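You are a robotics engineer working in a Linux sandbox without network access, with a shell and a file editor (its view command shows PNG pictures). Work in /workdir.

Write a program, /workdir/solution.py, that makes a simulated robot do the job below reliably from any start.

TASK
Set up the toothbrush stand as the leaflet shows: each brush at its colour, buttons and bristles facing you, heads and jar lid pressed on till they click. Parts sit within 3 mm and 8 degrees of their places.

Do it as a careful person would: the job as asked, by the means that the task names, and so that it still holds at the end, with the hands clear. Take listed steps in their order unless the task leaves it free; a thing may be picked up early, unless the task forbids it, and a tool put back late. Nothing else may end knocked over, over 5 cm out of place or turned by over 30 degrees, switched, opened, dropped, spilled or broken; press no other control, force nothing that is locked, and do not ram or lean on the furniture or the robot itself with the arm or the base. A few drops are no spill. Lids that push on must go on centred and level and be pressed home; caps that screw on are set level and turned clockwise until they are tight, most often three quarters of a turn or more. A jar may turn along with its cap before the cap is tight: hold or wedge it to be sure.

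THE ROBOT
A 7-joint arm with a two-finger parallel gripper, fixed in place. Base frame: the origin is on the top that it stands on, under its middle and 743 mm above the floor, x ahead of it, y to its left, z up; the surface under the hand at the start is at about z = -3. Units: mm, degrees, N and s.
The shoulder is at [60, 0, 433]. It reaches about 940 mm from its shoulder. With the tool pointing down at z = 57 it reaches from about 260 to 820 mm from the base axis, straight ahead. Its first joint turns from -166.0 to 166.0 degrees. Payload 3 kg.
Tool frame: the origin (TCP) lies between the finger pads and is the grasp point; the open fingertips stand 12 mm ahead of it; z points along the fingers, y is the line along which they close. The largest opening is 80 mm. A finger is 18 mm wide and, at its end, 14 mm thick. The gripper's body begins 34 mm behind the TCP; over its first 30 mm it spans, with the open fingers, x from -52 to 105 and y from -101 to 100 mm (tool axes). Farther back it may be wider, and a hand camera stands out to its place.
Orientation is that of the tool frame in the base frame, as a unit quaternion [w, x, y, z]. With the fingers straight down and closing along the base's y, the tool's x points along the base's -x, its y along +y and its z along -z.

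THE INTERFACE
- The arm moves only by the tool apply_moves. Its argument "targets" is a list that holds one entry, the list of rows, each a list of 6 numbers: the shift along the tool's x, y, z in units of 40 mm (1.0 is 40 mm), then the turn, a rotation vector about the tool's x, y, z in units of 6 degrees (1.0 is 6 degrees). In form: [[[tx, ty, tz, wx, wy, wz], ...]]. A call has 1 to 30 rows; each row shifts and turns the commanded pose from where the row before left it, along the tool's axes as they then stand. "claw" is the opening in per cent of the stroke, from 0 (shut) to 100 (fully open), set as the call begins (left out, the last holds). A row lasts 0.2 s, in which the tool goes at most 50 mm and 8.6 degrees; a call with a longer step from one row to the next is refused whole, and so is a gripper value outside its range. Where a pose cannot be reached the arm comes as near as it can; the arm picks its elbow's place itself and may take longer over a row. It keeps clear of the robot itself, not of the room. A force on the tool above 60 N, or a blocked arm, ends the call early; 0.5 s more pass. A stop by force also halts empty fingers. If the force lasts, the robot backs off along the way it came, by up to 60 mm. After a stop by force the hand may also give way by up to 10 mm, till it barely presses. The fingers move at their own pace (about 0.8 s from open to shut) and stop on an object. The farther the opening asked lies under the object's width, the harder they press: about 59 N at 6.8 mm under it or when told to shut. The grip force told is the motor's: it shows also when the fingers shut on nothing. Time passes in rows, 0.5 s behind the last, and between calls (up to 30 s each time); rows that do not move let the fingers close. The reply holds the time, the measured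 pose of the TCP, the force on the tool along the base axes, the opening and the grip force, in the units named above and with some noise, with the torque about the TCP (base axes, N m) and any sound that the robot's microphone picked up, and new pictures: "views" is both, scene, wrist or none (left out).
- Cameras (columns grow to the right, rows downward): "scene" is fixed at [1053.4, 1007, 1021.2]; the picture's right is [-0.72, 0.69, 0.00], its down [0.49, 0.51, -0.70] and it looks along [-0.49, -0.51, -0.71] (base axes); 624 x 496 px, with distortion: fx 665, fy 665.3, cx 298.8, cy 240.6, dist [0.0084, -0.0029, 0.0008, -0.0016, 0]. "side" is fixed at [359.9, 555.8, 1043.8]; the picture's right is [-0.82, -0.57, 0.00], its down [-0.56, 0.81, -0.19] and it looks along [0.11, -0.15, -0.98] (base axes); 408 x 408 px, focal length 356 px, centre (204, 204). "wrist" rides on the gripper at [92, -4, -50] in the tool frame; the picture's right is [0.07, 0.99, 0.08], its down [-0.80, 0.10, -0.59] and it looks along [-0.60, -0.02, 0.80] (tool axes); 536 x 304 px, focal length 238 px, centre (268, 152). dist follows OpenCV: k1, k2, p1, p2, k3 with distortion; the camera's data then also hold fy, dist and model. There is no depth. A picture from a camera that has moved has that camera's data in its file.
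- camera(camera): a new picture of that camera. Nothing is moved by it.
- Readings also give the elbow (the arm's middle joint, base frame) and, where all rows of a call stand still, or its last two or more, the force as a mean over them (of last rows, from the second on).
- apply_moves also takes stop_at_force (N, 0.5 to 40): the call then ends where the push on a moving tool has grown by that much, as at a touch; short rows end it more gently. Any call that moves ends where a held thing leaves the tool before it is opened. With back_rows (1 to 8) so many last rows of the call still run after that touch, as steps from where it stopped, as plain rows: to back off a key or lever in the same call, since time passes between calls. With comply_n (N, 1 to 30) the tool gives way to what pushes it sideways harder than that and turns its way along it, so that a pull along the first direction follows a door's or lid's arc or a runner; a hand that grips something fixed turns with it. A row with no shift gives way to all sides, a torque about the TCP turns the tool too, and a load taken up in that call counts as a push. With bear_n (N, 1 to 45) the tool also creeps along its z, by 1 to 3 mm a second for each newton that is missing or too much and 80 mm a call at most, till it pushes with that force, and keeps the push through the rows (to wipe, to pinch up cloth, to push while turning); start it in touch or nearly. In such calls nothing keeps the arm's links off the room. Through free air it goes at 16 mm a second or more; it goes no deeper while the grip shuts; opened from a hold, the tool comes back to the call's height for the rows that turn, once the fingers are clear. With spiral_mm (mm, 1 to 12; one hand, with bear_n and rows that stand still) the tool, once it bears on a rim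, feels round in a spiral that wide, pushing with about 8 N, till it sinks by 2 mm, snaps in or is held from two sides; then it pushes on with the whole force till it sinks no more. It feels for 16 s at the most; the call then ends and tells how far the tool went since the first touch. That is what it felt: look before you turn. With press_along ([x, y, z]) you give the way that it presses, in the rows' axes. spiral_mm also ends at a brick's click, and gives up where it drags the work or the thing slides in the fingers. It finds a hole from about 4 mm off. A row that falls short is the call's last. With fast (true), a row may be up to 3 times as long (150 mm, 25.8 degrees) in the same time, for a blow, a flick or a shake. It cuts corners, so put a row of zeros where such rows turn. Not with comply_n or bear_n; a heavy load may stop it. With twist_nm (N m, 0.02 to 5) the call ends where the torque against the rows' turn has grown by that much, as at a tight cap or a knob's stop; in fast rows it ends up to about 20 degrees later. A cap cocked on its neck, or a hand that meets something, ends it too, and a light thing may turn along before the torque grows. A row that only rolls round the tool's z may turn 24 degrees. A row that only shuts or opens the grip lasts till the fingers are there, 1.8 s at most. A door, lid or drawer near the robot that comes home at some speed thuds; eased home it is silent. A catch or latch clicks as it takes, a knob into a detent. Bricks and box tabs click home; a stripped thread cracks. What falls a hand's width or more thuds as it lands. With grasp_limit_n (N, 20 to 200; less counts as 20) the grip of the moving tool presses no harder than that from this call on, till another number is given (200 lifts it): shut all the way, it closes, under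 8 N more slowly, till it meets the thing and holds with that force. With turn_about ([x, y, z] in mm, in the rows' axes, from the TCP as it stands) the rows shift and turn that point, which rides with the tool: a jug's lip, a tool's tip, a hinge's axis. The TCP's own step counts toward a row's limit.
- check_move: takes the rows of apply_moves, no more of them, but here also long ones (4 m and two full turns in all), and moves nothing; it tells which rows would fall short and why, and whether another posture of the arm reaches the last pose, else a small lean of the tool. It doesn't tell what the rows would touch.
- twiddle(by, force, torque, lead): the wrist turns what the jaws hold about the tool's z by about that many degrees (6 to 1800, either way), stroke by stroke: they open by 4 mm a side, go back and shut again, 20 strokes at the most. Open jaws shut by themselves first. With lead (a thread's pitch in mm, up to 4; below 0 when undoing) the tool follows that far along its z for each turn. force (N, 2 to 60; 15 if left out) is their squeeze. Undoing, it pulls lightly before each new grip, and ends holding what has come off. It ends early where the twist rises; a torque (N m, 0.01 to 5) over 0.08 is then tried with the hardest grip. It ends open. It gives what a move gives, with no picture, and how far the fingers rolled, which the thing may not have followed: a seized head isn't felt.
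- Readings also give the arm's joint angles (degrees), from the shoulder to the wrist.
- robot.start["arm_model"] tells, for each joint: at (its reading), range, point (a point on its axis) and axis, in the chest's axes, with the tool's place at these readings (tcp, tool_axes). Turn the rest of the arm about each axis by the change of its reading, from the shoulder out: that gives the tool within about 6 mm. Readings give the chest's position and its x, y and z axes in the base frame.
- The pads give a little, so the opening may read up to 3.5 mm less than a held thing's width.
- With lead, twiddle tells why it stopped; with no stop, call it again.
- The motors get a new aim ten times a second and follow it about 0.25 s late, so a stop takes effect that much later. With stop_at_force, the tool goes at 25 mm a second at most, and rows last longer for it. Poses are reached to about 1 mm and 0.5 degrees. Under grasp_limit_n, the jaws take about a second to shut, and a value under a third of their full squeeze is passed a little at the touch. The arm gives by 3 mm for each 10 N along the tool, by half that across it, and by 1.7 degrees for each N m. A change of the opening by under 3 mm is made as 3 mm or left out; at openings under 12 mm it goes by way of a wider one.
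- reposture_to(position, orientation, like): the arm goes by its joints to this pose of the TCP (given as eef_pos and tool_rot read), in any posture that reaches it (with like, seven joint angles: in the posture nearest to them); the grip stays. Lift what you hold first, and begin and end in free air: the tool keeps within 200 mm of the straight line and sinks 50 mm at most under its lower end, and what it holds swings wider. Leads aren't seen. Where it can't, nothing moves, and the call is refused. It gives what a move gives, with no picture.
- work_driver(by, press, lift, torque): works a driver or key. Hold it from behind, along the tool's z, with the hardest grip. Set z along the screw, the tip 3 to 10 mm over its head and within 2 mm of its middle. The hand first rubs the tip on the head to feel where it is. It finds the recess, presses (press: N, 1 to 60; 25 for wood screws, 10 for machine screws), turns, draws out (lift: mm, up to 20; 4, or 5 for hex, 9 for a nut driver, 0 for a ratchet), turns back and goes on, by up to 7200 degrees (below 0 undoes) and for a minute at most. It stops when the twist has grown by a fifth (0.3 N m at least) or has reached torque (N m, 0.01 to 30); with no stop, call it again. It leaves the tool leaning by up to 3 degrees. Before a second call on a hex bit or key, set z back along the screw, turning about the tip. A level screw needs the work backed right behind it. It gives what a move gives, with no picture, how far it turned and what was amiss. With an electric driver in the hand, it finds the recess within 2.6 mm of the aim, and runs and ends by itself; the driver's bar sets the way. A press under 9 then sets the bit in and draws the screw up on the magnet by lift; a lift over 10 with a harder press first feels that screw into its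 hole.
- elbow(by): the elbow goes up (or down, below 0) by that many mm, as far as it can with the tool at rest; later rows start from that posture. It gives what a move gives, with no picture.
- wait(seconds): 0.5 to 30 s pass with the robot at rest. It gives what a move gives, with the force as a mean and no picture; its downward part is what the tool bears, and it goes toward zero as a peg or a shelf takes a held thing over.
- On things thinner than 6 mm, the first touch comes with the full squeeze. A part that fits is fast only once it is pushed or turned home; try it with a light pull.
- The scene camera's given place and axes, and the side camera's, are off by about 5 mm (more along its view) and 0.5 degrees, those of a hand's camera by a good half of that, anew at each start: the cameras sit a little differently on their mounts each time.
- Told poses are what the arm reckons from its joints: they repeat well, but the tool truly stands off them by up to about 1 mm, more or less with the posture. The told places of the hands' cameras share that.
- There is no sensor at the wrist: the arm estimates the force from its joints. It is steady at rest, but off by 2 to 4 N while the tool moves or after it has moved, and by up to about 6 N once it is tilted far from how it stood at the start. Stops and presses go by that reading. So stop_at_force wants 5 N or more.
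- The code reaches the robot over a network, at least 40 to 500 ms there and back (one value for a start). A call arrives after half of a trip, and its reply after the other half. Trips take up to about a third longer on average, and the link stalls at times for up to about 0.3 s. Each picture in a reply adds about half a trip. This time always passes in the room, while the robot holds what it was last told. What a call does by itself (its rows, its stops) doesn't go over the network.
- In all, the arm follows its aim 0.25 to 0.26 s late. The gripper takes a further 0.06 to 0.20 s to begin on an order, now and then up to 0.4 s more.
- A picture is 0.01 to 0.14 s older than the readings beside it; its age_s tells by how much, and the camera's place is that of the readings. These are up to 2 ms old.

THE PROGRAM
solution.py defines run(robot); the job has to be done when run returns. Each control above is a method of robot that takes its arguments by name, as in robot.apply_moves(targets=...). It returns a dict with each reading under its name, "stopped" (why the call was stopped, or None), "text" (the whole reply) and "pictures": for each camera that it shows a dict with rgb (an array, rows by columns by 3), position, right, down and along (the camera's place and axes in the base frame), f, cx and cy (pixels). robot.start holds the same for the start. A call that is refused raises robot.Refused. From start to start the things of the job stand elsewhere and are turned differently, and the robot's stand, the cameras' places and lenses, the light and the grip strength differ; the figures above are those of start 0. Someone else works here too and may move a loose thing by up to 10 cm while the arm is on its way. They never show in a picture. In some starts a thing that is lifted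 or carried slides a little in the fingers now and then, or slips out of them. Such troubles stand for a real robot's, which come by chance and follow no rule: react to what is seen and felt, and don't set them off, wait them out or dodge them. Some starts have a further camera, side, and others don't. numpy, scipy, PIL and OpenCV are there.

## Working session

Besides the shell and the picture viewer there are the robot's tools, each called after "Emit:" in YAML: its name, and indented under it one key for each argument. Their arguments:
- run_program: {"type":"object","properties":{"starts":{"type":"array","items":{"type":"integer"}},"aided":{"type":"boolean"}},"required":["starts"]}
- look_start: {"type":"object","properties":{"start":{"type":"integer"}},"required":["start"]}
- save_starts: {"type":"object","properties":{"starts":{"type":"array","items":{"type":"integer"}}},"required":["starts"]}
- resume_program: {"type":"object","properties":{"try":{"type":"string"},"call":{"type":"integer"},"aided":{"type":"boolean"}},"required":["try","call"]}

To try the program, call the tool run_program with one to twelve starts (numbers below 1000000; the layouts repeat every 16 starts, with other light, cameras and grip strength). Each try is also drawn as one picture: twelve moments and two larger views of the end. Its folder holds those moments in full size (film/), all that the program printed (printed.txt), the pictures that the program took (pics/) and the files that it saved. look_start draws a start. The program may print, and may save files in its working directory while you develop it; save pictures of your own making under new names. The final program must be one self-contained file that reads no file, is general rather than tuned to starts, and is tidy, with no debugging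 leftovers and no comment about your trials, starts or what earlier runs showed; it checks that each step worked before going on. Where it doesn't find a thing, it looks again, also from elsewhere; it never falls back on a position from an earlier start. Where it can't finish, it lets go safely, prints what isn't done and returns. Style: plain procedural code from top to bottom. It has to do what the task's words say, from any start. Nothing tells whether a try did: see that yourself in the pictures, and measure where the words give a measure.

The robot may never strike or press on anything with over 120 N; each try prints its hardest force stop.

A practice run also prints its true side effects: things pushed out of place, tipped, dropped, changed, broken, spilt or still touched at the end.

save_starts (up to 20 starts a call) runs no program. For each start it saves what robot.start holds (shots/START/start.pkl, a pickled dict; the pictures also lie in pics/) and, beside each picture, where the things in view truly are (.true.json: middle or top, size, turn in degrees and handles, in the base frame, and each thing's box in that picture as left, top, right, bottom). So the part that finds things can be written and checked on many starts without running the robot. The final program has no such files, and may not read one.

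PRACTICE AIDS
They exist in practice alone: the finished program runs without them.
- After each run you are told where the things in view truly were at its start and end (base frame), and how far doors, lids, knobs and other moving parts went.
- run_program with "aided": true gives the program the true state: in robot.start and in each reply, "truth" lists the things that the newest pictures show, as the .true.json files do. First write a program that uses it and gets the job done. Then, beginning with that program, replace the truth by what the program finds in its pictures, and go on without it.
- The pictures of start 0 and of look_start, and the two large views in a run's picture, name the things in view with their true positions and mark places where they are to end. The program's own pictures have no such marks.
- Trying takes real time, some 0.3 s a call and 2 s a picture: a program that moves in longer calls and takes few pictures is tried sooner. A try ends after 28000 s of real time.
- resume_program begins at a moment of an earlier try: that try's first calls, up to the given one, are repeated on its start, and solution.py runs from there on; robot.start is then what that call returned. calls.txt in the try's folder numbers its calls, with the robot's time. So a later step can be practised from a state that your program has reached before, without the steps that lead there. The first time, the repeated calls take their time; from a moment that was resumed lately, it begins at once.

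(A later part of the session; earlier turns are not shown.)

```bash
cd /workdir && mkdir -p dev && cat > dev/base0.py <<'E'
import numpy as np, cv2, pickle, time
from scipy.spatial.transform import Rotation as Rot
S = {}
def unit(v):
    v=np.asarray(v,float); return v/np.linalg.norm(v)
def pose_of(r):
    w,x,y,z=r['tool_rot']
    return np.array(r['eef_pos'],float), Rot.from_quat([x,y,z,w]).as_matrix()
def down(az, lean=0):
    """tool x (camera side) towards azimuth az; lean about tool y"""
    a=np.radians(az); x=np.array([np.cos(a),np.sin(a),0]); z=np.array([0,0,-1.])
    R=np.column_stack([x,np.cross(z,x),z])
    return R@Rot.from_euler('y',lean,degrees=True).as_matrix()
def rows_to(p0,R0,p1,R1,step=40,turn=8):
    rv=Rot.from_matrix(R0.T@R1).as_rotvec()
    n=int(max(1,np.ceil(np.linalg.norm(p1-p0)/step),np.ceil(np.degrees(np.linalg.norm(rv))/turn)))
    rows=[];R=R0
    for i in range(n):
        rows.append([*(R.T@(p1-p0)/n/40),*(np.degrees(rv)/n/6)])
        R=R@Rot.from_rotvec(rv/n).as_matrix()
    return [[float(v) for v in r] for r in rows]
def go(p,R,views=None,step=40,**kw):
    p0,R0=pose_of(S['last'])
    rows=rows_to(p0,R0,np.array(p,float),R,step)
    while rows:
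        part,rows=rows[:30],rows[30:]
        k=dict(kw)
        if views and not rows: k['views']=views
        S['last']=S['robot'].apply_moves(targets=[part],**k)
    p1,R1=pose_of(S['last'])
    print('go err',np.round(p1-p,2),np.round(np.degrees(Rot.from_matrix(R1@R.T).as_rotvec()),2),S['last']['stopped'],S['last']['joint angles'],S['last']['ft_force'],S['last']['clock'])
    return S['last']
def repost(p,R,like=None):
    x,y,z,w=Rot.from_matrix(R).as_quat()
    kw={} if like is None else {'like':like}
    S['last']=S['robot'].reposture_to(position=[float(v) for v in p],orientation=[float(w),float(x),float(y),float(z)],**kw)
    return S['last']
def init(robot):
    S['robot']=robot; S['last']=robot.start
    p,R=pose_of(robot.start); c=robot.start['pictures']['wrist']
    S['cp']=R.T@(c['position']-p); S['ca']=R.T@c['along']
def look(target,az,dist,lean=0,views='wrist'):
    R=down(az,lean)
    p=np.array(target,float)-R@S['ca']*dist-R@S['cp']
    go(p,R)
    return go(p,R,views=views)
E
cat > dev/ex1.py <<'E'
def run(robot):
    init(robot)
    T={t['name']:t for t in robot.start['truth']} if isinstance(robot.start['truth'],list) else robot.start['truth']
    print(robot.start['truth'])
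    L=T['brush stand leaflet']; a=np.radians(L['yaw'])
    ex=np.array([np.cos(a),np.sin(a),0]); fr=np.array([np.sin(a),-np.cos(a),0])
    c=np.array(L['centre'])+fr*35
    az=L['yaw']-90
    p,R=pose_of(robot.start)
    go(p+[0,100,80],down(az))
    up=np.array([0,0,0.9])-fr*0.43
    r=look(c,az,300,-15,'both')
    print(r['text'])
    for v in (70,0,-70):
        for u in (-110,110):
            look(c+ex*u+up*v,az,150,-15)
    look(c,az,300,-15)
E
cat dev/base0.py dev/ex1.py > solution.py
```

```text
(no output)
```

Emit:
run_program:
  starts: [1]
  aided: true

```text
start 1: the program ran to its end; ended at 30 s after 17 calls; force stops 0; side effects: none; picture: runs/002_start1/film.png
truly, at the start (base frame, mm): toothbrush stand middle [398.0, 458.0, 11.0], turned -163.0 degrees; white brush rail middle [134.0, 428.0, 10.0], turned 83.0 degrees; red toothbrush handle middle [771.0, 418.0, 70.0], turned 87.0 degrees; red toothbrush head middle [649.0, 449.0, 38.0], turned -144.0 degrees; yellow toothbrush handle middle [660.0, 403.0, 70.0], turned 45.0 degrees; yellow toothbrush head middle [744.0, 515.0, 38.0], turned -147.0 degrees; green toothbrush handle middle [602.0, 365.0, 70.0], turned 15.0 degrees; green toothbrush head middle [609.0, 450.0, 38.0], turned -125.0 degrees; blue toothbrush handle middle [715.0, 410.0, 70.0], turned 117.0 degrees; blue toothbrush head middle [694.0, 494.0, 38.0], turned -173.0 degrees; teal rinsing cup middle [3.0, 381.0, 38.0], turned 62.0 degrees; pink toothpaste tube middle [66.0, 375.0, 56.0], turned 131.0 degrees; orange sand timer middle [8.0, 469.0, 36.0], turned -81.0 degrees; white floss pick jar middle [71.0, 468.0, 22.0], turned -12.0 degrees; bamboo jar lid middle [33.0, 525.0, 10.0], turned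 71.0 degrees; brush stand leaflet middle [473.0, 136.0, 125.0], turned 174.0 degrees
truly, at the end (base frame, mm): toothbrush stand middle [398.0, 458.0, 11.0], turned -163.0 degrees; white brush rail middle [134.0, 428.0, 10.0], turned 83.0 degrees; red toothbrush handle middle [771.0, 418.0, 70.0], turned 87.0 degrees; red toothbrush head middle [649.0, 449.0, 38.0], turned -144.0 degrees; yellow toothbrush handle middle [660.0, 403.0, 70.0], turned 45.0 degrees; yellow toothbrush head middle [744.0, 515.0, 38.0], turned -147.0 degrees; green toothbrush handle middle [602.0, 365.0, 70.0], turned 15.0 degrees; green toothbrush head middle [609.0, 450.0, 38.0], turned -125.0 degrees; blue toothbrush handle middle [715.0, 410.0, 70.0], turned 117.0 degrees; blue toothbrush head middle [694.0, 494.0, 38.0], turned -173.0 degrees; teal rinsing cup middle [3.0, 381.0, 38.0], turned 62.0 degrees; pink toothpaste tube middle [66.0, 375.0, 56.0], turned 131.0 degrees; orange sand timer middle [8.0, 469.0, 36.0], turned -81.0 degrees; white floss pick jar middle [71.0, 468.0, 22.0], turned -12.0 degrees; bamboo jar lid middle [33.0, 525.0, 10.0], turned 71.0 degrees; brush stand leaflet middle [473.0, 136.0, 125.0], turned 174.0 degrees
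op_z': [-8.0, 257.0]}]
go err [0.4 0.4 0.2] [ 0.25  0.07 -0.16] None [-19.9, -16.6, 51.1, 132.9, 15.3, 58.6, 118.0] [0.0, 0.8, 0.1] 3.3
go err [-0.4  -0.1  -0.14] [-0.47 -0.08  0.21] None [-76.1, -40.5, 109.6, 119.5, 30.4, 60.2, 112.0] [-1.1, -0.6, -1.5] 5.2
go err [-0.4  -0.2  -0.04] [0.19 0.05 0.27] None [-75.5, -41.6, 108.6, 119.6, 32.4, 60.6, 110.7] [-1.3, -0.7, -0.6] 6.4
clock: 6.4
eef_pos: [498.7, 310.5, 276.3]
tool_rot: [0.086, 0.735, 0.665, -0.096]
ft_force: [-1.3, -0.7, -0.6]
torque: [0.0, -0.15, 0.18]
finger_gap: 79.9
grip_force: 0.0
joint angles: [-75.5, -41.6, 108.6, 119.6, 32.4, 60.6, 110.7]
elbow: [78.0, 241.9, 652.2]
joints allow a turn about the tool's z of: [20.0, -340.0]
chest position: [0.2, -0.0, 432.8]
chest axes: [[1.0, 0.0, 0.0], [0.0, 1.0, 0.0], [0.0, 0.0, 1.0]]
go err [ 0.06 -0.65  0.15] [ 0.28  0.08 -0.14] None [-95.1, -46.9, 110.4, 120.2, 37.9, 54.5, 90.1] [0.2, 0.9, -0.8] 8.6
go err [-0.24  0.25 -0.05] [-0.32 -0.29 -0.09] None [-94.7, -47.2, 110.2, 120.3, 37.7, 54.3, 90.5] [-1.0, -0.2, 0.1] 9.7
go err [ 0.35 -0.75  0.85] [ 0.28  0.08 -0.14] None [-42.2, -41.2, 84.3, 155.3, 41.0, 50.0, 100.0] [0.0, -0.1, -0.6] 12.0
go err [0.15 0.55 0.05] [-0.21  0.11 -0.06] None [-42.5, -41.4, 85.0, 155.0, 40.7, 50.2, 100.4] [-1.0, -0.3, -0.8] 13.0
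go err [-0.19  0.51 -0.45] [0.05 0.38 0.22] None [-99.8, -52.5, 119.3, 116.2, 42.4, 51.2, 91.9] [-0.3, 0.1, -1.2] 15.3
go err [-0.09  0.41  0.85] [-0.17 -0.59  0.19] None [-99.1, -52.5, 119.0, 116.8, 42.6, 50.2, 92.0] [-0.6, 0.4, -0.7] 16.3
go err [0.   0.12 0.65] [ 0.19 -0.01 -0.22] None [-57.6, -38.4, 105.4, 151.0, 45.8, 41.1, 102.5] [-1.3, -0.6, 0.2] 18.6
go err [ 0.6   0.02 -0.55] [ 0.12  0.23 -0.25] None [-58.1, -38.5, 105.8, 150.8, 45.8, 41.2, 102.4] [-1.2, -0.1, -0.3] 19.7
go err [-0.24  1.58  0.05] [-0.05  0.15  0.26] None [-103.5, -59.2, 126.4, 110.5, 46.2, 48.6, 94.5] [-0.9, -0.7, -0.6] 21.9
go err [-0.14  0.08  0.35] [-0.05 -0.03  0.2 ] None [-103.5, -59.1, 126.4, 110.8, 46.4, 48.2, 94.3] [-0.8, -0.2, -0.4] 23.0
go err [ 0.36 -0.02 -0.55] [ 0.16 -0.51 -0.31] None [-71.6, -43.4, 124.2, 144.2, 53.2, 35.4, 102.3] [-0.6, 0.9, 0.0] 25.2
go err [0.76 0.18 0.05] [-0.05  0.15  0.26] None [-71.7, -43.4, 123.9, 143.9, 52.5, 36.2, 102.1] [-0.3, 0.7, -0.8] 26.3
go err [ 0.6   0.7  -0.84] [-0.12  0.33 -0.26] None [-74.4, -46.0, 106.3, 118.4, 36.7, 63.6, 108.4] [-0.4, 0.5, 0.1] 28.5
go err [-0.7  -0.4   0.06] [ 0.18 -0.28  0.23] None [-73.5, -45.7, 105.8, 119.4, 36.7, 62.5, 107.9] [-0.1, -0.1, 0.5] 29.7
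```

```bash
cd /workdir; ls runs runs/002_start1 runs/002_start1/*/; cat runs/002_start1/calls.txt | cut -c1-200 | head -5; python3 -c "
import cv2,glob,numpy as np
f=sorted(glob.glob('runs/002_start1/pics/*wrist.png'));print(f)
I=[cv2.imread(x) for x in f[-7:-1]]
cv2.imwrite('v/a.png',cv2.resize(np.vstack([np.hstack(I[i:i+2]) for i in (0,2,4)]),None,fx=1.7,fy=1.7,interpolation=cv2.INTER_CUBIC))
"
```

```text
runs:
002_start1

runs/002_start1:
calls.txt
film
film.png
pics
printed.txt
solution.py

runs/002_start1/film/:
00_0s.png
01_5s.png
02_5s.png
03_6s.png
04_6s.png
05_12s.png
06_12s.png
07_19s.png
08_19s.png
09_25s.png
10_25s.png
11_30s.png

runs/002_start1/pics/:
000_scene.json
000_scene.png
000_side.json
000_side.png
000_wrist.json
000_wrist.png
004_scene.json
004_scene.png
004_wrist.json
004_wrist.png
006_wrist.json
006_wrist.png
009_wrist.json
009_wrist.png
011_wrist.json
011_wrist.png
014_wrist.json
014_wrist.png
016_wrist.json
016_wrist.png
019_wrist.json
019_wrist.png
021_wrist.json
021_wrist.png
1 3.3 s apply_moves
2 5.2 s apply_moves
3 6.4 s apply_moves
4 8.6 s apply_moves
5 9.7 s apply_moves
['runs/002_start1/pics/000_wrist.png', 'runs/002_start1/pics/004_wrist.png', 'runs/002_start1/pics/006_wrist.png', 'runs/002_start1/pics/009_wrist.png', 'runs/002_start1/pics/011_wrist.png', 'runs/002_start1/pics/014_wrist.png', 'runs/002_start1/pics/016_wrist.png', 'runs/002_start1/pics/019_wrist.png', 'runs/002_start1/pics/021_wrist.png']
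```

View /workdir/v/a.png

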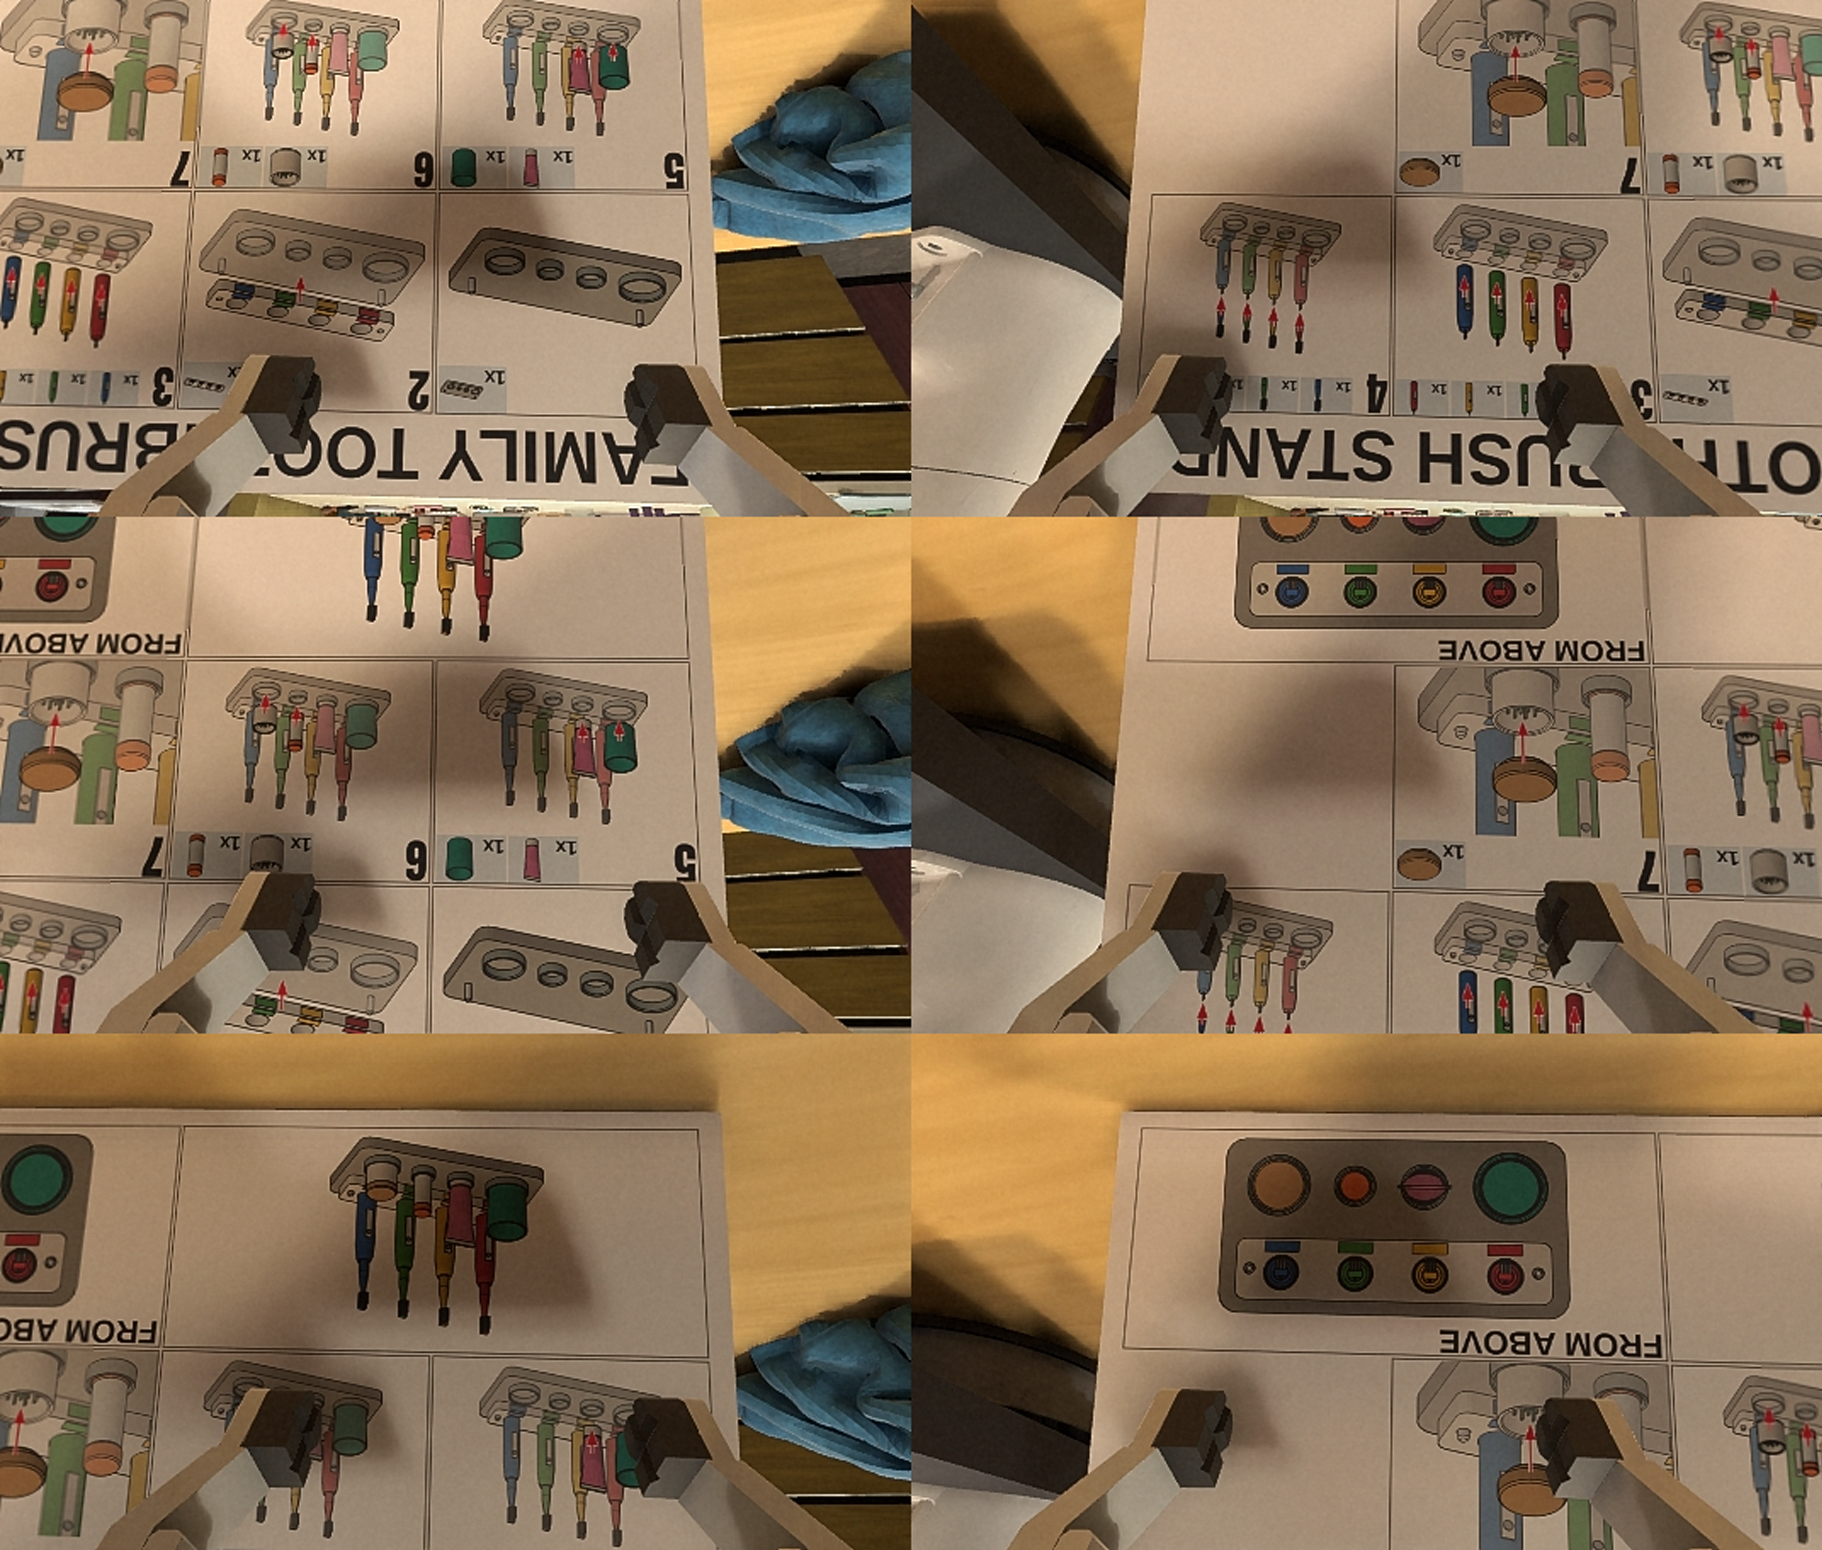

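```bash
cd /workdir && cat > dev/ex2.py <<'E'
def run(robot):
    init(robot)
    T={t['name']:t for t in robot.start['truth']}
    shots=[]
    state={'az':180}
    def shot(name,target,rel,dist,lean,views='wrist'):
        target=np.array(target,float)
        az=np.degrees(np.arctan2(target[1],target[0]-60))+180+rel
        R=down(az,lean); p=target-R@S['ca']*dist-R@S['cp']
        p0,R0=pose_of(S['last'])
        if abs(az-state['az'])>100:
            m=(p+p0)/2; m[2]=max(p[2],p0[2]); go(m,down((az+state['az'])/2))
        state['az']=az
        go(p,R); S['last']=r=robot.apply_moves(targets=[[[0]*6]*2],views=views)
        shots.append((name,r))
    st=T['toothbrush stand']['centre']
    for rel,dist,lean in ((0,380,25),(-90,330,15),(0,250,25),(0,180,25),(-80,200,10),(80,220,20),(150,220,10),(195,220,0),(100,380,0)):
        shot('stand',st,rel,dist,lean,'both')
    b=np.array([690,385,60])
    for rel,dist,lean in ((0,380,0),(0,280,-10),(-40,260,-10),(-80,260,0),(0,380,0)):
        shot('brush',b,rel,dist,lean)
    shot('stand',st,0,380,10)
    b=np.array([110,345,40])
    for rel,dist,lean in ((0,380,25),(60,270,20),(120,250,0),(180,250,0),(180,200,-20),(140,200,-20),(140,300,30),(-60,270,10),(-100,220,-10)):
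        shot('rinse',b,rel,dist,lean)
    pickle.dump((robot.start,shots),open('shots.pkl','wb'))
E
cat dev/base0.py dev/ex2.py > solution.py
```

```text
(no output)
```

Emit:
run_program:
  starts: [0]
  aided: true

```text
start 0: the program ran to its end; ended at 104 s after 51 calls; force stops 0; side effects: none; picture: runs/003_start0/film.png
truly, at the start (base frame, mm): toothbrush stand middle [432.0, 279.0, 16.0], turned -154.0 degrees; white brush rail middle [206.0, 361.0, 15.0], turned 107.0 degrees; red toothbrush handle middle [677.0, 336.0, 77.0], turned -39.0 degrees; red toothbrush head middle [741.0, 437.0, 44.0], turned -176.0 degrees; yellow toothbrush handle middle [733.0, 349.0, 77.0], turned -162.0 degrees; yellow toothbrush head middle [629.0, 398.0, 44.0], turned -159.0 degrees; green toothbrush handle middle [621.0, 323.0, 77.0], turned -167.0 degrees; green toothbrush head middle [664.0, 391.0, 44.0], turned 170.0 degrees; blue toothbrush handle middle [789.0, 362.0, 77.0], turned 23.0 degrees; blue toothbrush head middle [721.0, 412.0, 44.0], turned -150.0 degrees; teal rinsing cup middle [62.0, 278.0, 44.0], turned -170.0 degrees; pink toothpaste tube middle [156.0, 282.0, 62.0], turned 40.0 degrees; orange sand timer middle [24.0, 339.0, 42.0], turned -50.0 degrees; white floss pick jar middle [97.0, 353.0, 27.0], turned 113.0 degrees; bamboo jar lid middle [54.0, 435.0, 15.0], turned 66.0 degrees; rinsing things board middle [122.0, 332.0, 2.0], turned -164.0 degrees
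truly, at the end (base frame, mm): toothbrush stand middle [432.0, 279.0, 16.0], turned -154.0 degrees; white brush rail middle [206.0, 361.0, 15.0], turned 107.0 degrees; red toothbrush handle middle [677.0, 336.0, 77.0], turned -39.0 degrees; red toothbrush head middle [741.0, 437.0, 44.0], turned -176.0 degrees; yellow toothbrush handle middle [733.0, 349.0, 77.0], turned -162.0 degrees; yellow toothbrush head middle [629.0, 398.0, 44.0], turned -159.0 degrees; green toothbrush handle middle [621.0, 323.0, 77.0], turned -167.0 degrees; green toothbrush head middle [664.0, 391.0, 44.0], turned 170.0 degrees; blue toothbrush handle middle [789.0, 362.0, 77.0], turned 23.0 degrees; blue toothbrush head middle [721.0, 412.0, 44.0], turned -150.0 degrees; teal rinsing cup middle [62.0, 278.0, 44.0], turned -170.0 degrees; pink toothpaste tube middle [156.0, 282.0, 62.0], turned 40.0 degrees; orange sand timer middle [24.0, 339.0, 42.0], turned -50.0 degrees; white floss pick jar middle [97.0, 353.0, 27.0], turned 113.0 degrees; bamboo jar lid middle [54.0, 435.0, 15.0], turned 66.0 degrees; rinsing things board middle [122.0, 332.0, 2.0], turned -164.0 degrees
 -1.7] 24.7
go err [ 0.26 -0.09 -0.99] [ 0.07  0.08 -0.16] None [53.6, 22.0, -12.3, 138.9, -31.6, 28.7, -45.8] [0.9, 2.3, 0.4] 27.7
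go err [-0.05  0.69  0.04] [ 0.07 -0.    0.27] None [25.2, 22.4, 4.3, 142.7, -42.8, 7.8, -115.9] [-1.5, 2.3, -0.8] 31.8
go err [ 0.02 -0.42  0.06] [-0.1   0.21  0.08] None [4.1, 29.7, 28.5, 132.9, -34.7, 24.6, -170.3] [-1.2, 1.1, -0.2] 35.5
go err [-0.28 -0.94  0.04] [ 0.43 -0.17 -0.41] None [-3.1, 6.2, 23.7, 138.3, -3.8, 35.8, -112.9] [-0.3, 1.6, -0.2] 40.3
go err [0.67 1.11 0.24] [-0.16  0.01 -0.06] None [5.5, 9.3, 22.2, 126.0, -5.0, 45.7, -53.2] [1.7, 1.5, -1.3] 44.0
go err [-0.76  0.52 -0.06] [-0.2   0.3  -0.11] None [16.1, 17.9, 17.4, 113.6, -6.9, 49.8, 5.9] [-0.4, -0.4, 0.8] 46.3
go err [ 0.05 -0.71 -0.34] [ 0.06 -0.47  0.  ] None [18.9, 28.9, 13.1, 116.5, -14.4, 25.5, 10.7] [-1.2, 0.8, 2.6] 49.1
go err [0.49 0.7  0.58] [ 0.07  0.1  -0.06] None [37.7, 36.6, 0.1, 102.4, -12.7, 34.7, 56.4] [-0.4, 1.0, 1.9] 52.5
go err [-0.5   0.38 -0.22] [-0.16  0.2  -0.2 ] None [38.1, 48.4, -2.2, 77.0, 2.1, 54.8, 84.2] [-1.2, 1.2, 0.7] 55.9
go err [ 0.34 -0.68 -0.66] [ 0.25 -0.05  0.37] None [21.3, 17.3, 11.7, 114.2, -4.3, 48.7, 3.5] [0.2, 2.9, -1.5] 60.4
go err [-0.19 -0.75  0.18] [-0.16 -0.01  0.12] None [23.5, -11.2, 15.4, 152.3, 4.2, 48.6, -1.6] [-0.6, 2.3, 1.4] 64.0
go err [-0.6   0.07  1.  ] [0.03 0.12 0.16] None [47.9, -16.3, 35.3, 146.9, 9.1, 72.1, -6.7] [-1.0, 2.2, 0.9] 67.7
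go err [ 0.62 -0.03 -0.38] [ 0.1  -0.26  0.24] None [48.6, -5.2, 38.6, 159.6, -21.9, 38.0, -36.3] [-0.1, 1.9, 2.2] 71.5
go err [ 0.28 -0.47 -0.1 ] [0.05 0.36 0.15] None [41.1, 3.7, 30.6, 160.8, -5.7, 16.1, -124.8] [-1.9, -1.3, 0.2] 75.7
go err [-0.35  0.18 -0.1 ] [-0.58 -0.2   0.13] None [38.7, 9.3, 38.2, 154.1, -17.9, 20.0, -168.4] [-0.7, 2.2, 0.2] 79.6
go err [ 0.06  0.12 -0.14] [ 0.32  0.07 -0.09] None [46.7, 26.3, 30.8, 137.9, -22.3, 41.4, -164.9] [-0.8, 2.5, 0.3] 82.5
go err [ 0.48 -0.45 -0.24] [ 0.14  0.13 -0.28] None [37.6, 23.5, 30.8, 143.8, -5.1, 33.8, -148.7] [-1.7, 1.8, 0.4] 85.6
go err [-0.28  0.82  0.76] [-0.18  0.01  0.08] None [63.3, -18.0, 16.1, 171.5, -82.8, 13.0, -62.4] [0.5, 2.3, -0.5] 89.9
go err [-0.05 -0.18  0.2 ] [ 0.14 -0.21 -0.42] None [81.4, -15.5, 4.9, 168.1, 2.5, 27.2, -37.5] [-0.6, 0.7, -0.1] 94.8
go err [-0.2  -0.36 -0.44] [-0.19  0.01 -0.09] None [72.4, -5.7, 15.7, 163.4, 23.0, 28.3, 45.4] [-0.2, 3.0, 2.3] 98.3
go err [0.55 0.43 0.13] [ 0.04  0.35 -0.  ] None [132.1, 13.4, -36.5, 157.6, -3.3, 15.7, 117.5] [-1.5, 1.3, 0.0] 102.3
```

```bash
cd /workdir; ls runs/003_start0; python3 -c "
import cv2,glob,numpy as np,pickle
st,sh=pickle.load(open(glob.glob('runs/003_start0/**/shots.pkl',recursive=True)[0],'rb'))
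r=sh[2][1]; print(list(r), {k:v for k,v in r['pictures']['wrist'].items() if k!='rgb'})
I=[np.ascontiguousarray(r['pictures']['wrist']['rgb'][::-1,::-1,::-1]) for n,r in sh]
for i,m in enumerate(I): cv2.putText(m,str(i),(5,295),0,0.7,(255,255,255),2)
k=[0,2,3,4,6,7,9,10,11,12,15,17,18,19,22]
cv2.imwrite('v/a.png',np.vstack([np.hstack([I[j] for j in k[i:i+3]]) for i in range(0,15,3)]))
"
```

```text
calls.txt
film
film.png
pics
printed.txt
shots.pkl
solution.py
['stopped', 'text', 'clock', 'eef_pos', 'tool_rot', 'ft_force', 'mean force', 'torque', 'finger_gap', 'grip_force', 'joint angles', 'elbow', "joints allow a turn about the tool's z of", 'chest position', 'chest axes', 'truth', 'pictures'] {'position': array([388. , 252.9, 260.6]), 'right': array([-0.6724,  0.7391, -0.0402]), 'down': array([0.7194, 0.6654, 0.1991]), 'along': array([ 0.1739,  0.105 , -0.9792]), 'f': 238.0, 'cx': 268.0, 'cy': 152.0, 'age_s': 0.04}
```

View /workdir/v/a.png

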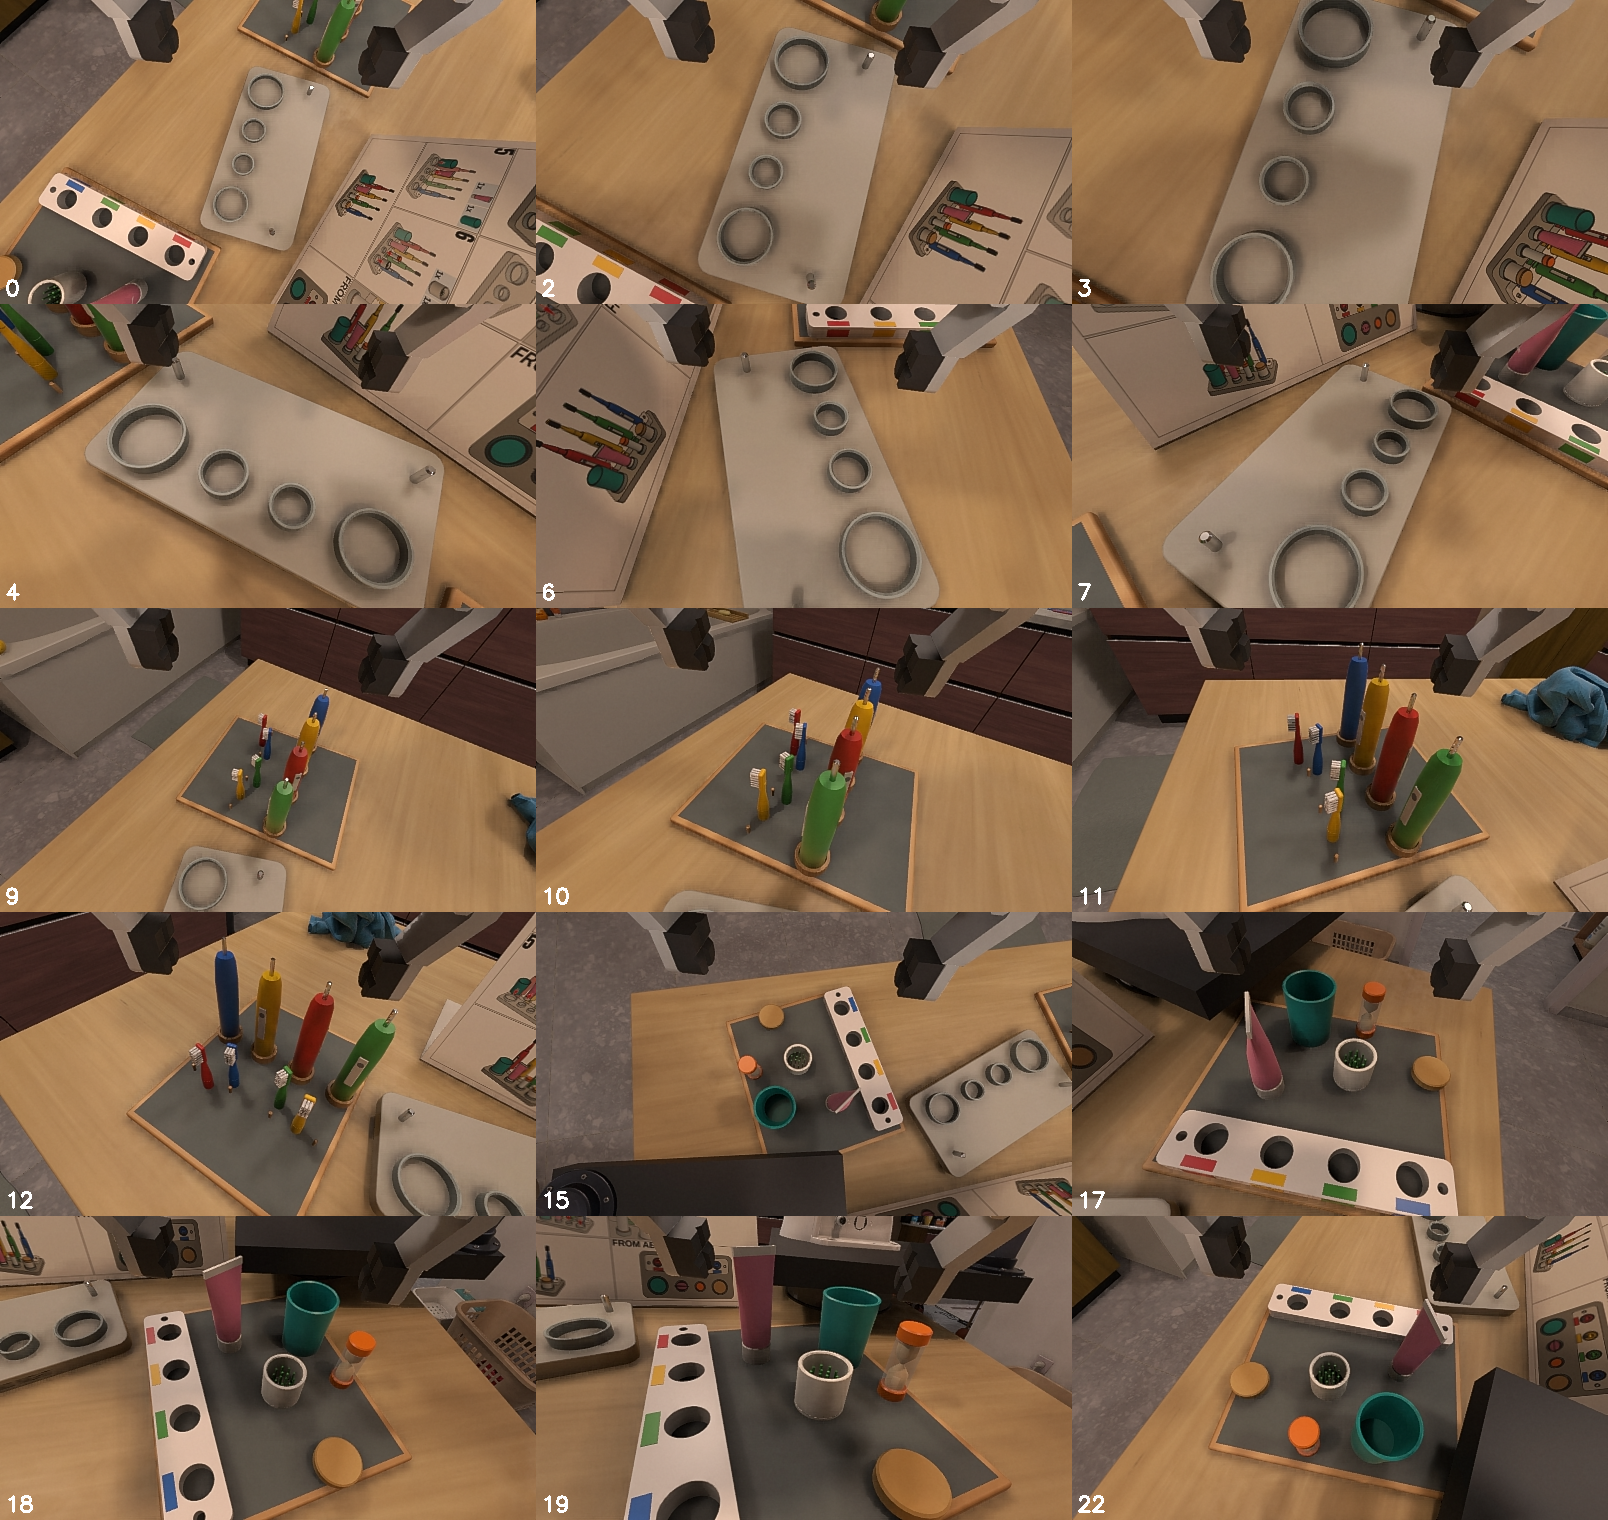

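```bash
cd /workdir && cat > dev/ba.py <<'E'
import cv2,glob,numpy as np,pickle,sys
from scipy.spatial.transform import Rotation as Rot
from scipy.optimize import least_squares
np.set_printoptions(precision=3,suppress=True,linewidth=150)
st,sh=pickle.load(open(sys.argv[1],'rb'))
P=[r['pictures']['wrist'] for n,r in sh if 'wrist' in r['pictures']]
C=np.array([p['position'] for p in P]); R=np.array([np.column_stack([p['right'],p['down'],p['along']]) for p in P])
f=P[0]['f']
sift=cv2.SIFT_create(contrastThreshold=0.02)
K=[]
for p in P:
    g=cv2.cvtColor(p['rgb'],cv2.COLOR_RGB2GRAY); m=np.full(g.shape,255,np.uint8); m[205:]=0
    k,d=cv2.SIFT_create(contrastThreshold=0.02,enable_precise_upscale=True).detectAndCompute(g,m); K.append((np.array([a.pt for a in k]),d))
M=[]
for i in range(len(P)):
    for j in range(i):
        if K[i][1] is None or K[j][1] is None or len(K[j][1])<3: continue
        for a,b in cv2.BFMatcher().knnMatch(K[i][1],K[j][1],k=2):
            if a.distance<0.7*b.distance: M.append([i,j,*K[i][0][a.queryIdx],*K[j][0][a.trainIdx]])
M=np.array(M); N=len(P)
def res(x,M,per=False):
    dR=Rot.from_rotvec(np.radians(x[3:6])).as_matrix()
    Cc=C+R@x[:3]; Rc=R@dR
    if per:
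        e=x[7:].reshape(N,6); Cc=Cc+e[:,:3]; Rc=Rot.from_rotvec(np.radians(e[:,3:])).as_matrix()@Rc
    i,j=M[:,0].astype(int),M[:,1].astype(int)
    def ray(i,uv):
        d=np.column_stack([(uv-[267.5,151.5])/(f+x[6]),np.ones(len(uv))]); d=np.einsum('nij,nj->ni',Rc[i],d); return d/np.linalg.norm(d,axis=1)[:,None]
    a,b=ray(i,M[:,2:4]),ray(j,M[:,4:6]); t=Cc[j]-Cc[i]; t/=np.linalg.norm(t,axis=1)[:,None]
    return f*np.sum(np.cross(a,b)*t,1)/np.sqrt(np.sum(np.cross(a,t)**2+np.cross(b,t)**2,1))
x=np.zeros(7); M=M[np.abs(res(x,M))<8]; print(len(M),np.median(np.abs(res(x,M))))
for wf in (100,0.01):
    s=least_squares(lambda x:np.r_[res(x,M),x[6]*wf],x,loss='cauchy',f_scale=0.3); print(s.x,np.median(np.abs(s.fun)))
M=M[np.abs(res(s.x,M))<1.5]
x=np.r_[s.x,np.zeros(6*N)]
def rob(r): return np.sign(r)*0.3*np.sqrt(np.log1p((r/0.3)**2))
for wf in (0.01,100):
    s=least_squares(lambda x:np.r_[rob(res(x,M,True)),x[6]*wf,(x[7:].reshape(N,6)/[.4,.4,.4,.06,.06,.06]).ravel()*0.3],x); print(s.x[:7],np.median(np.abs(s.fun[:len(M)])))
e=s.x[7:].reshape(N,6);print(e.std(0))
x=s.x
dR=Rot.from_rotvec(np.radians(x[3:6])).as_matrix()
Cc=C+R@x[:3]+e[:,:3]; Rc=Rot.from_rotvec(np.radians(e[:,3:])).as_matrix()@R@dR
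pickle.dump([dict(rgb=p['rgb'],C=Cc[i],R=Rc[i],f=f,fy=f,cx=267.5,cy=151.5) for i,p in enumerate(P)],open(sys.argv[2],'wb'))
E
time python3 dev/ba.py runs/003_start0/shots.pkl dev/views0.pkl
```

```text
824 0.841866581286139
[ 1.725  1.405  1.636  0.269  0.08  -0.272  0.   ] 0.2965189674083232
[ 1.752  1.424  1.335  0.276  0.074 -0.271  0.349] 0.2899196735399564
[ 1.757  1.149  1.795  0.246  0.08  -0.246  0.168] 0.12011044528849538
[ 1.757  1.153  1.9    0.241  0.082 -0.249  0.   ] 0.12158770921304243
[0.123 0.158 0.143 0.017 0.012 0.013]
real	0m2.254s
user	0m3.860s
sys	0m0.152s
```

```bash
cd /workdir && python3 -c "
import cv2,glob,numpy as np,pickle
V=pickle.load(open('dev/views0.pkl','rb'))
I=[np.ascontiguousarray(v['rgb'][::-1,::-1,::-1]) for v in V]
z=lambda m,f:cv2.resize((255*(m/255.)**0.75).astype(np.uint8),None,fx=f,fy=f,interpolation=cv2.INTER_CUBIC)
a=z(I[12][10:240,180:410],4); b=z(I[19][20:250,170:400],4)
cv2.imwrite('v/a.png',np.hstack([a,b]))
"
```

```text
(no output)
```

View /workdir/v/a.png

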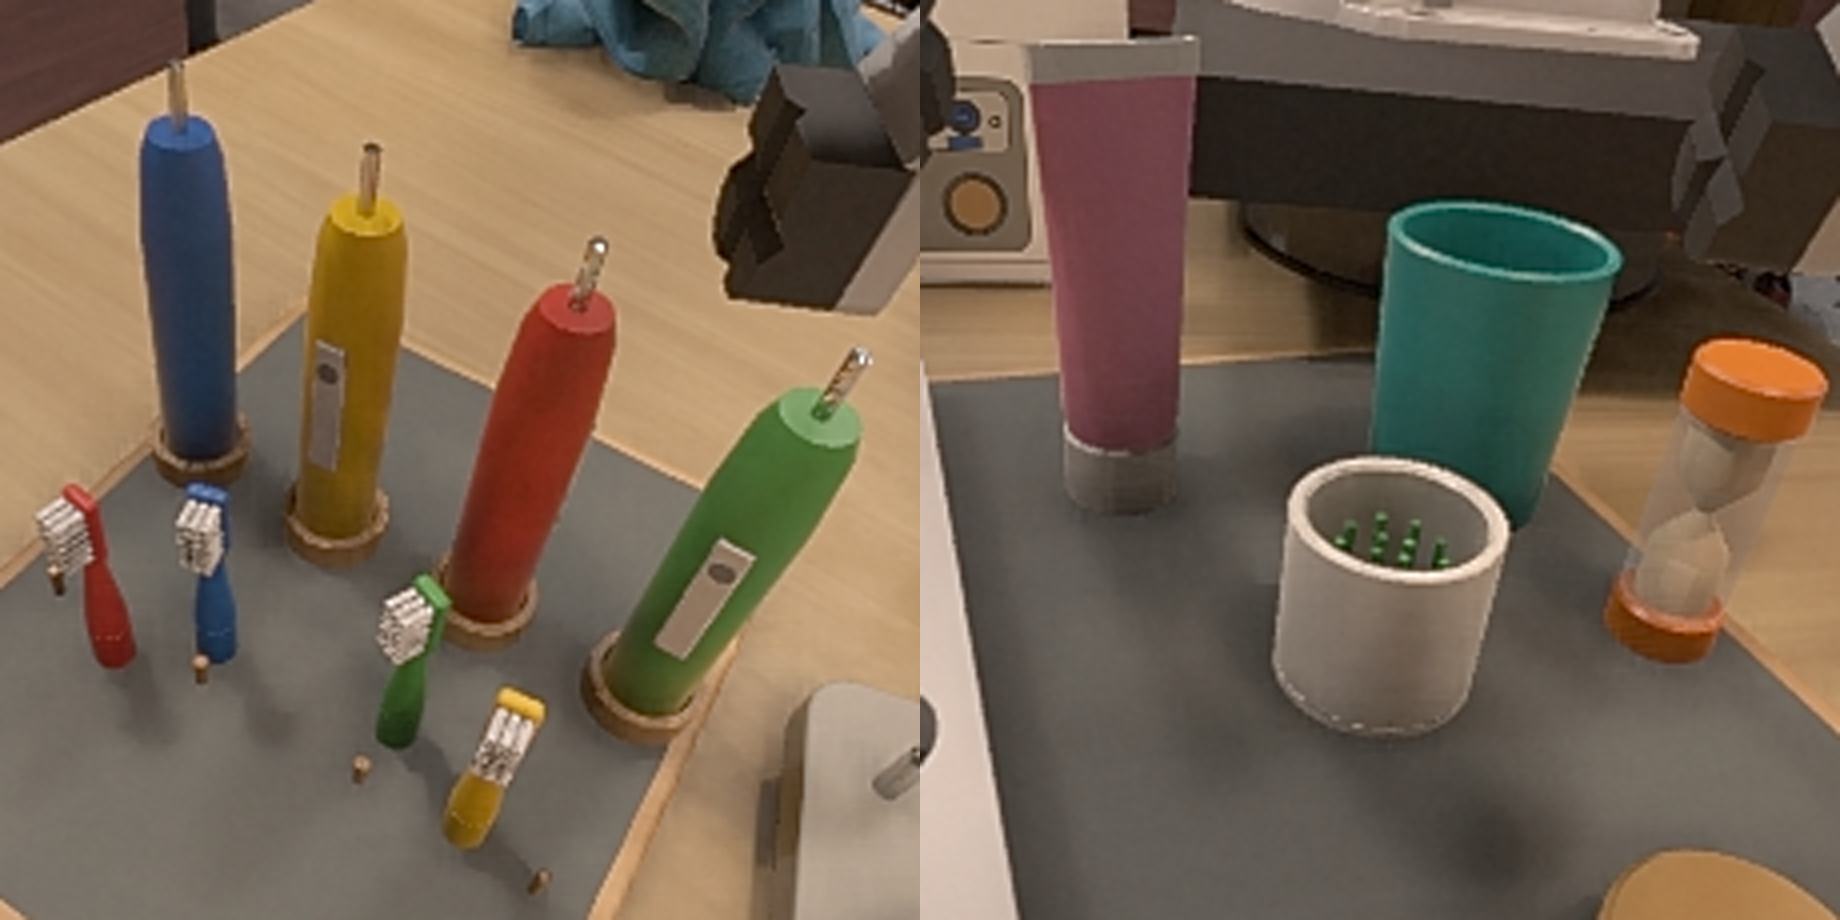

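```bash
cd /workdir && cat > dev/rect.py <<'E'
import cv2,numpy as np,pickle
V=pickle.load(open('/workdir/dev/views0.pkl','rb'))
def proj(v,X):
    q=(X-v['C'])@v['R']; return np.stack([v['f']*q[...,0]/q[...,2]+v['cx'],v['fy']*q[...,1]/q[...,2]+v['cy']],-1)
def plane(v,o,ex,ey,xr,yr,k=3,s=1.03,g=10):
    x=np.arange(xr[0],xr[1],1/k); y=np.arange(yr[1],yr[0],-1/k)
    X=np.array(o)+s*(x[None,:,None]*ex+y[:,None,None]*ey)
    uv=proj(v,X).astype(np.float32)
    m=cv2.remap(np.ascontiguousarray(v['rgb'][...,::-1]),uv[...,0],uv[...,1],cv2.INTER_CUBIC)
    m=(255*(m/255.)**0.75).astype(np.uint8); o=m.copy()
    for a in range(xr[0],xr[1]):
        if a%g==0:
            u=int((a-xr[0])*k); cv2.line(o,(u,0),(u,9999),(255,255,0) if a%50==0 else (255,255,255),1)
            if a%50==0: cv2.putText(m,str(a),(u,12),0,0.4,(0,255,255))
    for a in range(yr[0],yr[1]):
        if a%g==0:
            u=int((yr[1]-a)*k); cv2.line(o,(0,u),(9999,u),(255,255,0) if a%50==0 else (255,255,255),1)
            if a%50==0: cv2.putText(m,str(a),(0,u),0,0.4,(0,255,255))
    return cv2.addWeighted(m,0.75,o,0.25,0)
def axes(yaw):
    a=np.radians(yaw); return np.array([np.cos(a),np.sin(a),0]),np.array([-np.sin(a),np.cos(a),0])
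def side(v,o,xr,yr,k):
    d=np.array(o)-v['C']; ex=np.array([d[1],-d[0],0]); ex/=np.linalg.norm(ex)
    return plane(v,o,ex,np.array([0,0,1.]),xr,yr,k)
if __name__=='__main__':
    a=plane(V[2],[432,279,23],*axes(-154),(-150,150),(-80,80))
    b=plane(V[17],[206,361,23],*axes(107),(-150,150),(-40,40))
    c=np.hstack([side(V[12],[733,349,7],(-20,20),(-15,145),4.5),side(V[11],[741,437,7],(-20,20),(-15,145),4.5),side(V[19],[156,282,7],(-26,26),(-15,145),4.5),side(V[19],[24,339,7],(-20,20),(-15,145),4.5)])
    cv2.imwrite('v/a.png',np.hstack([np.vstack([a,b]),c[:720]]))
E
python3 dev/rect.py
```

```text
(no output)
```

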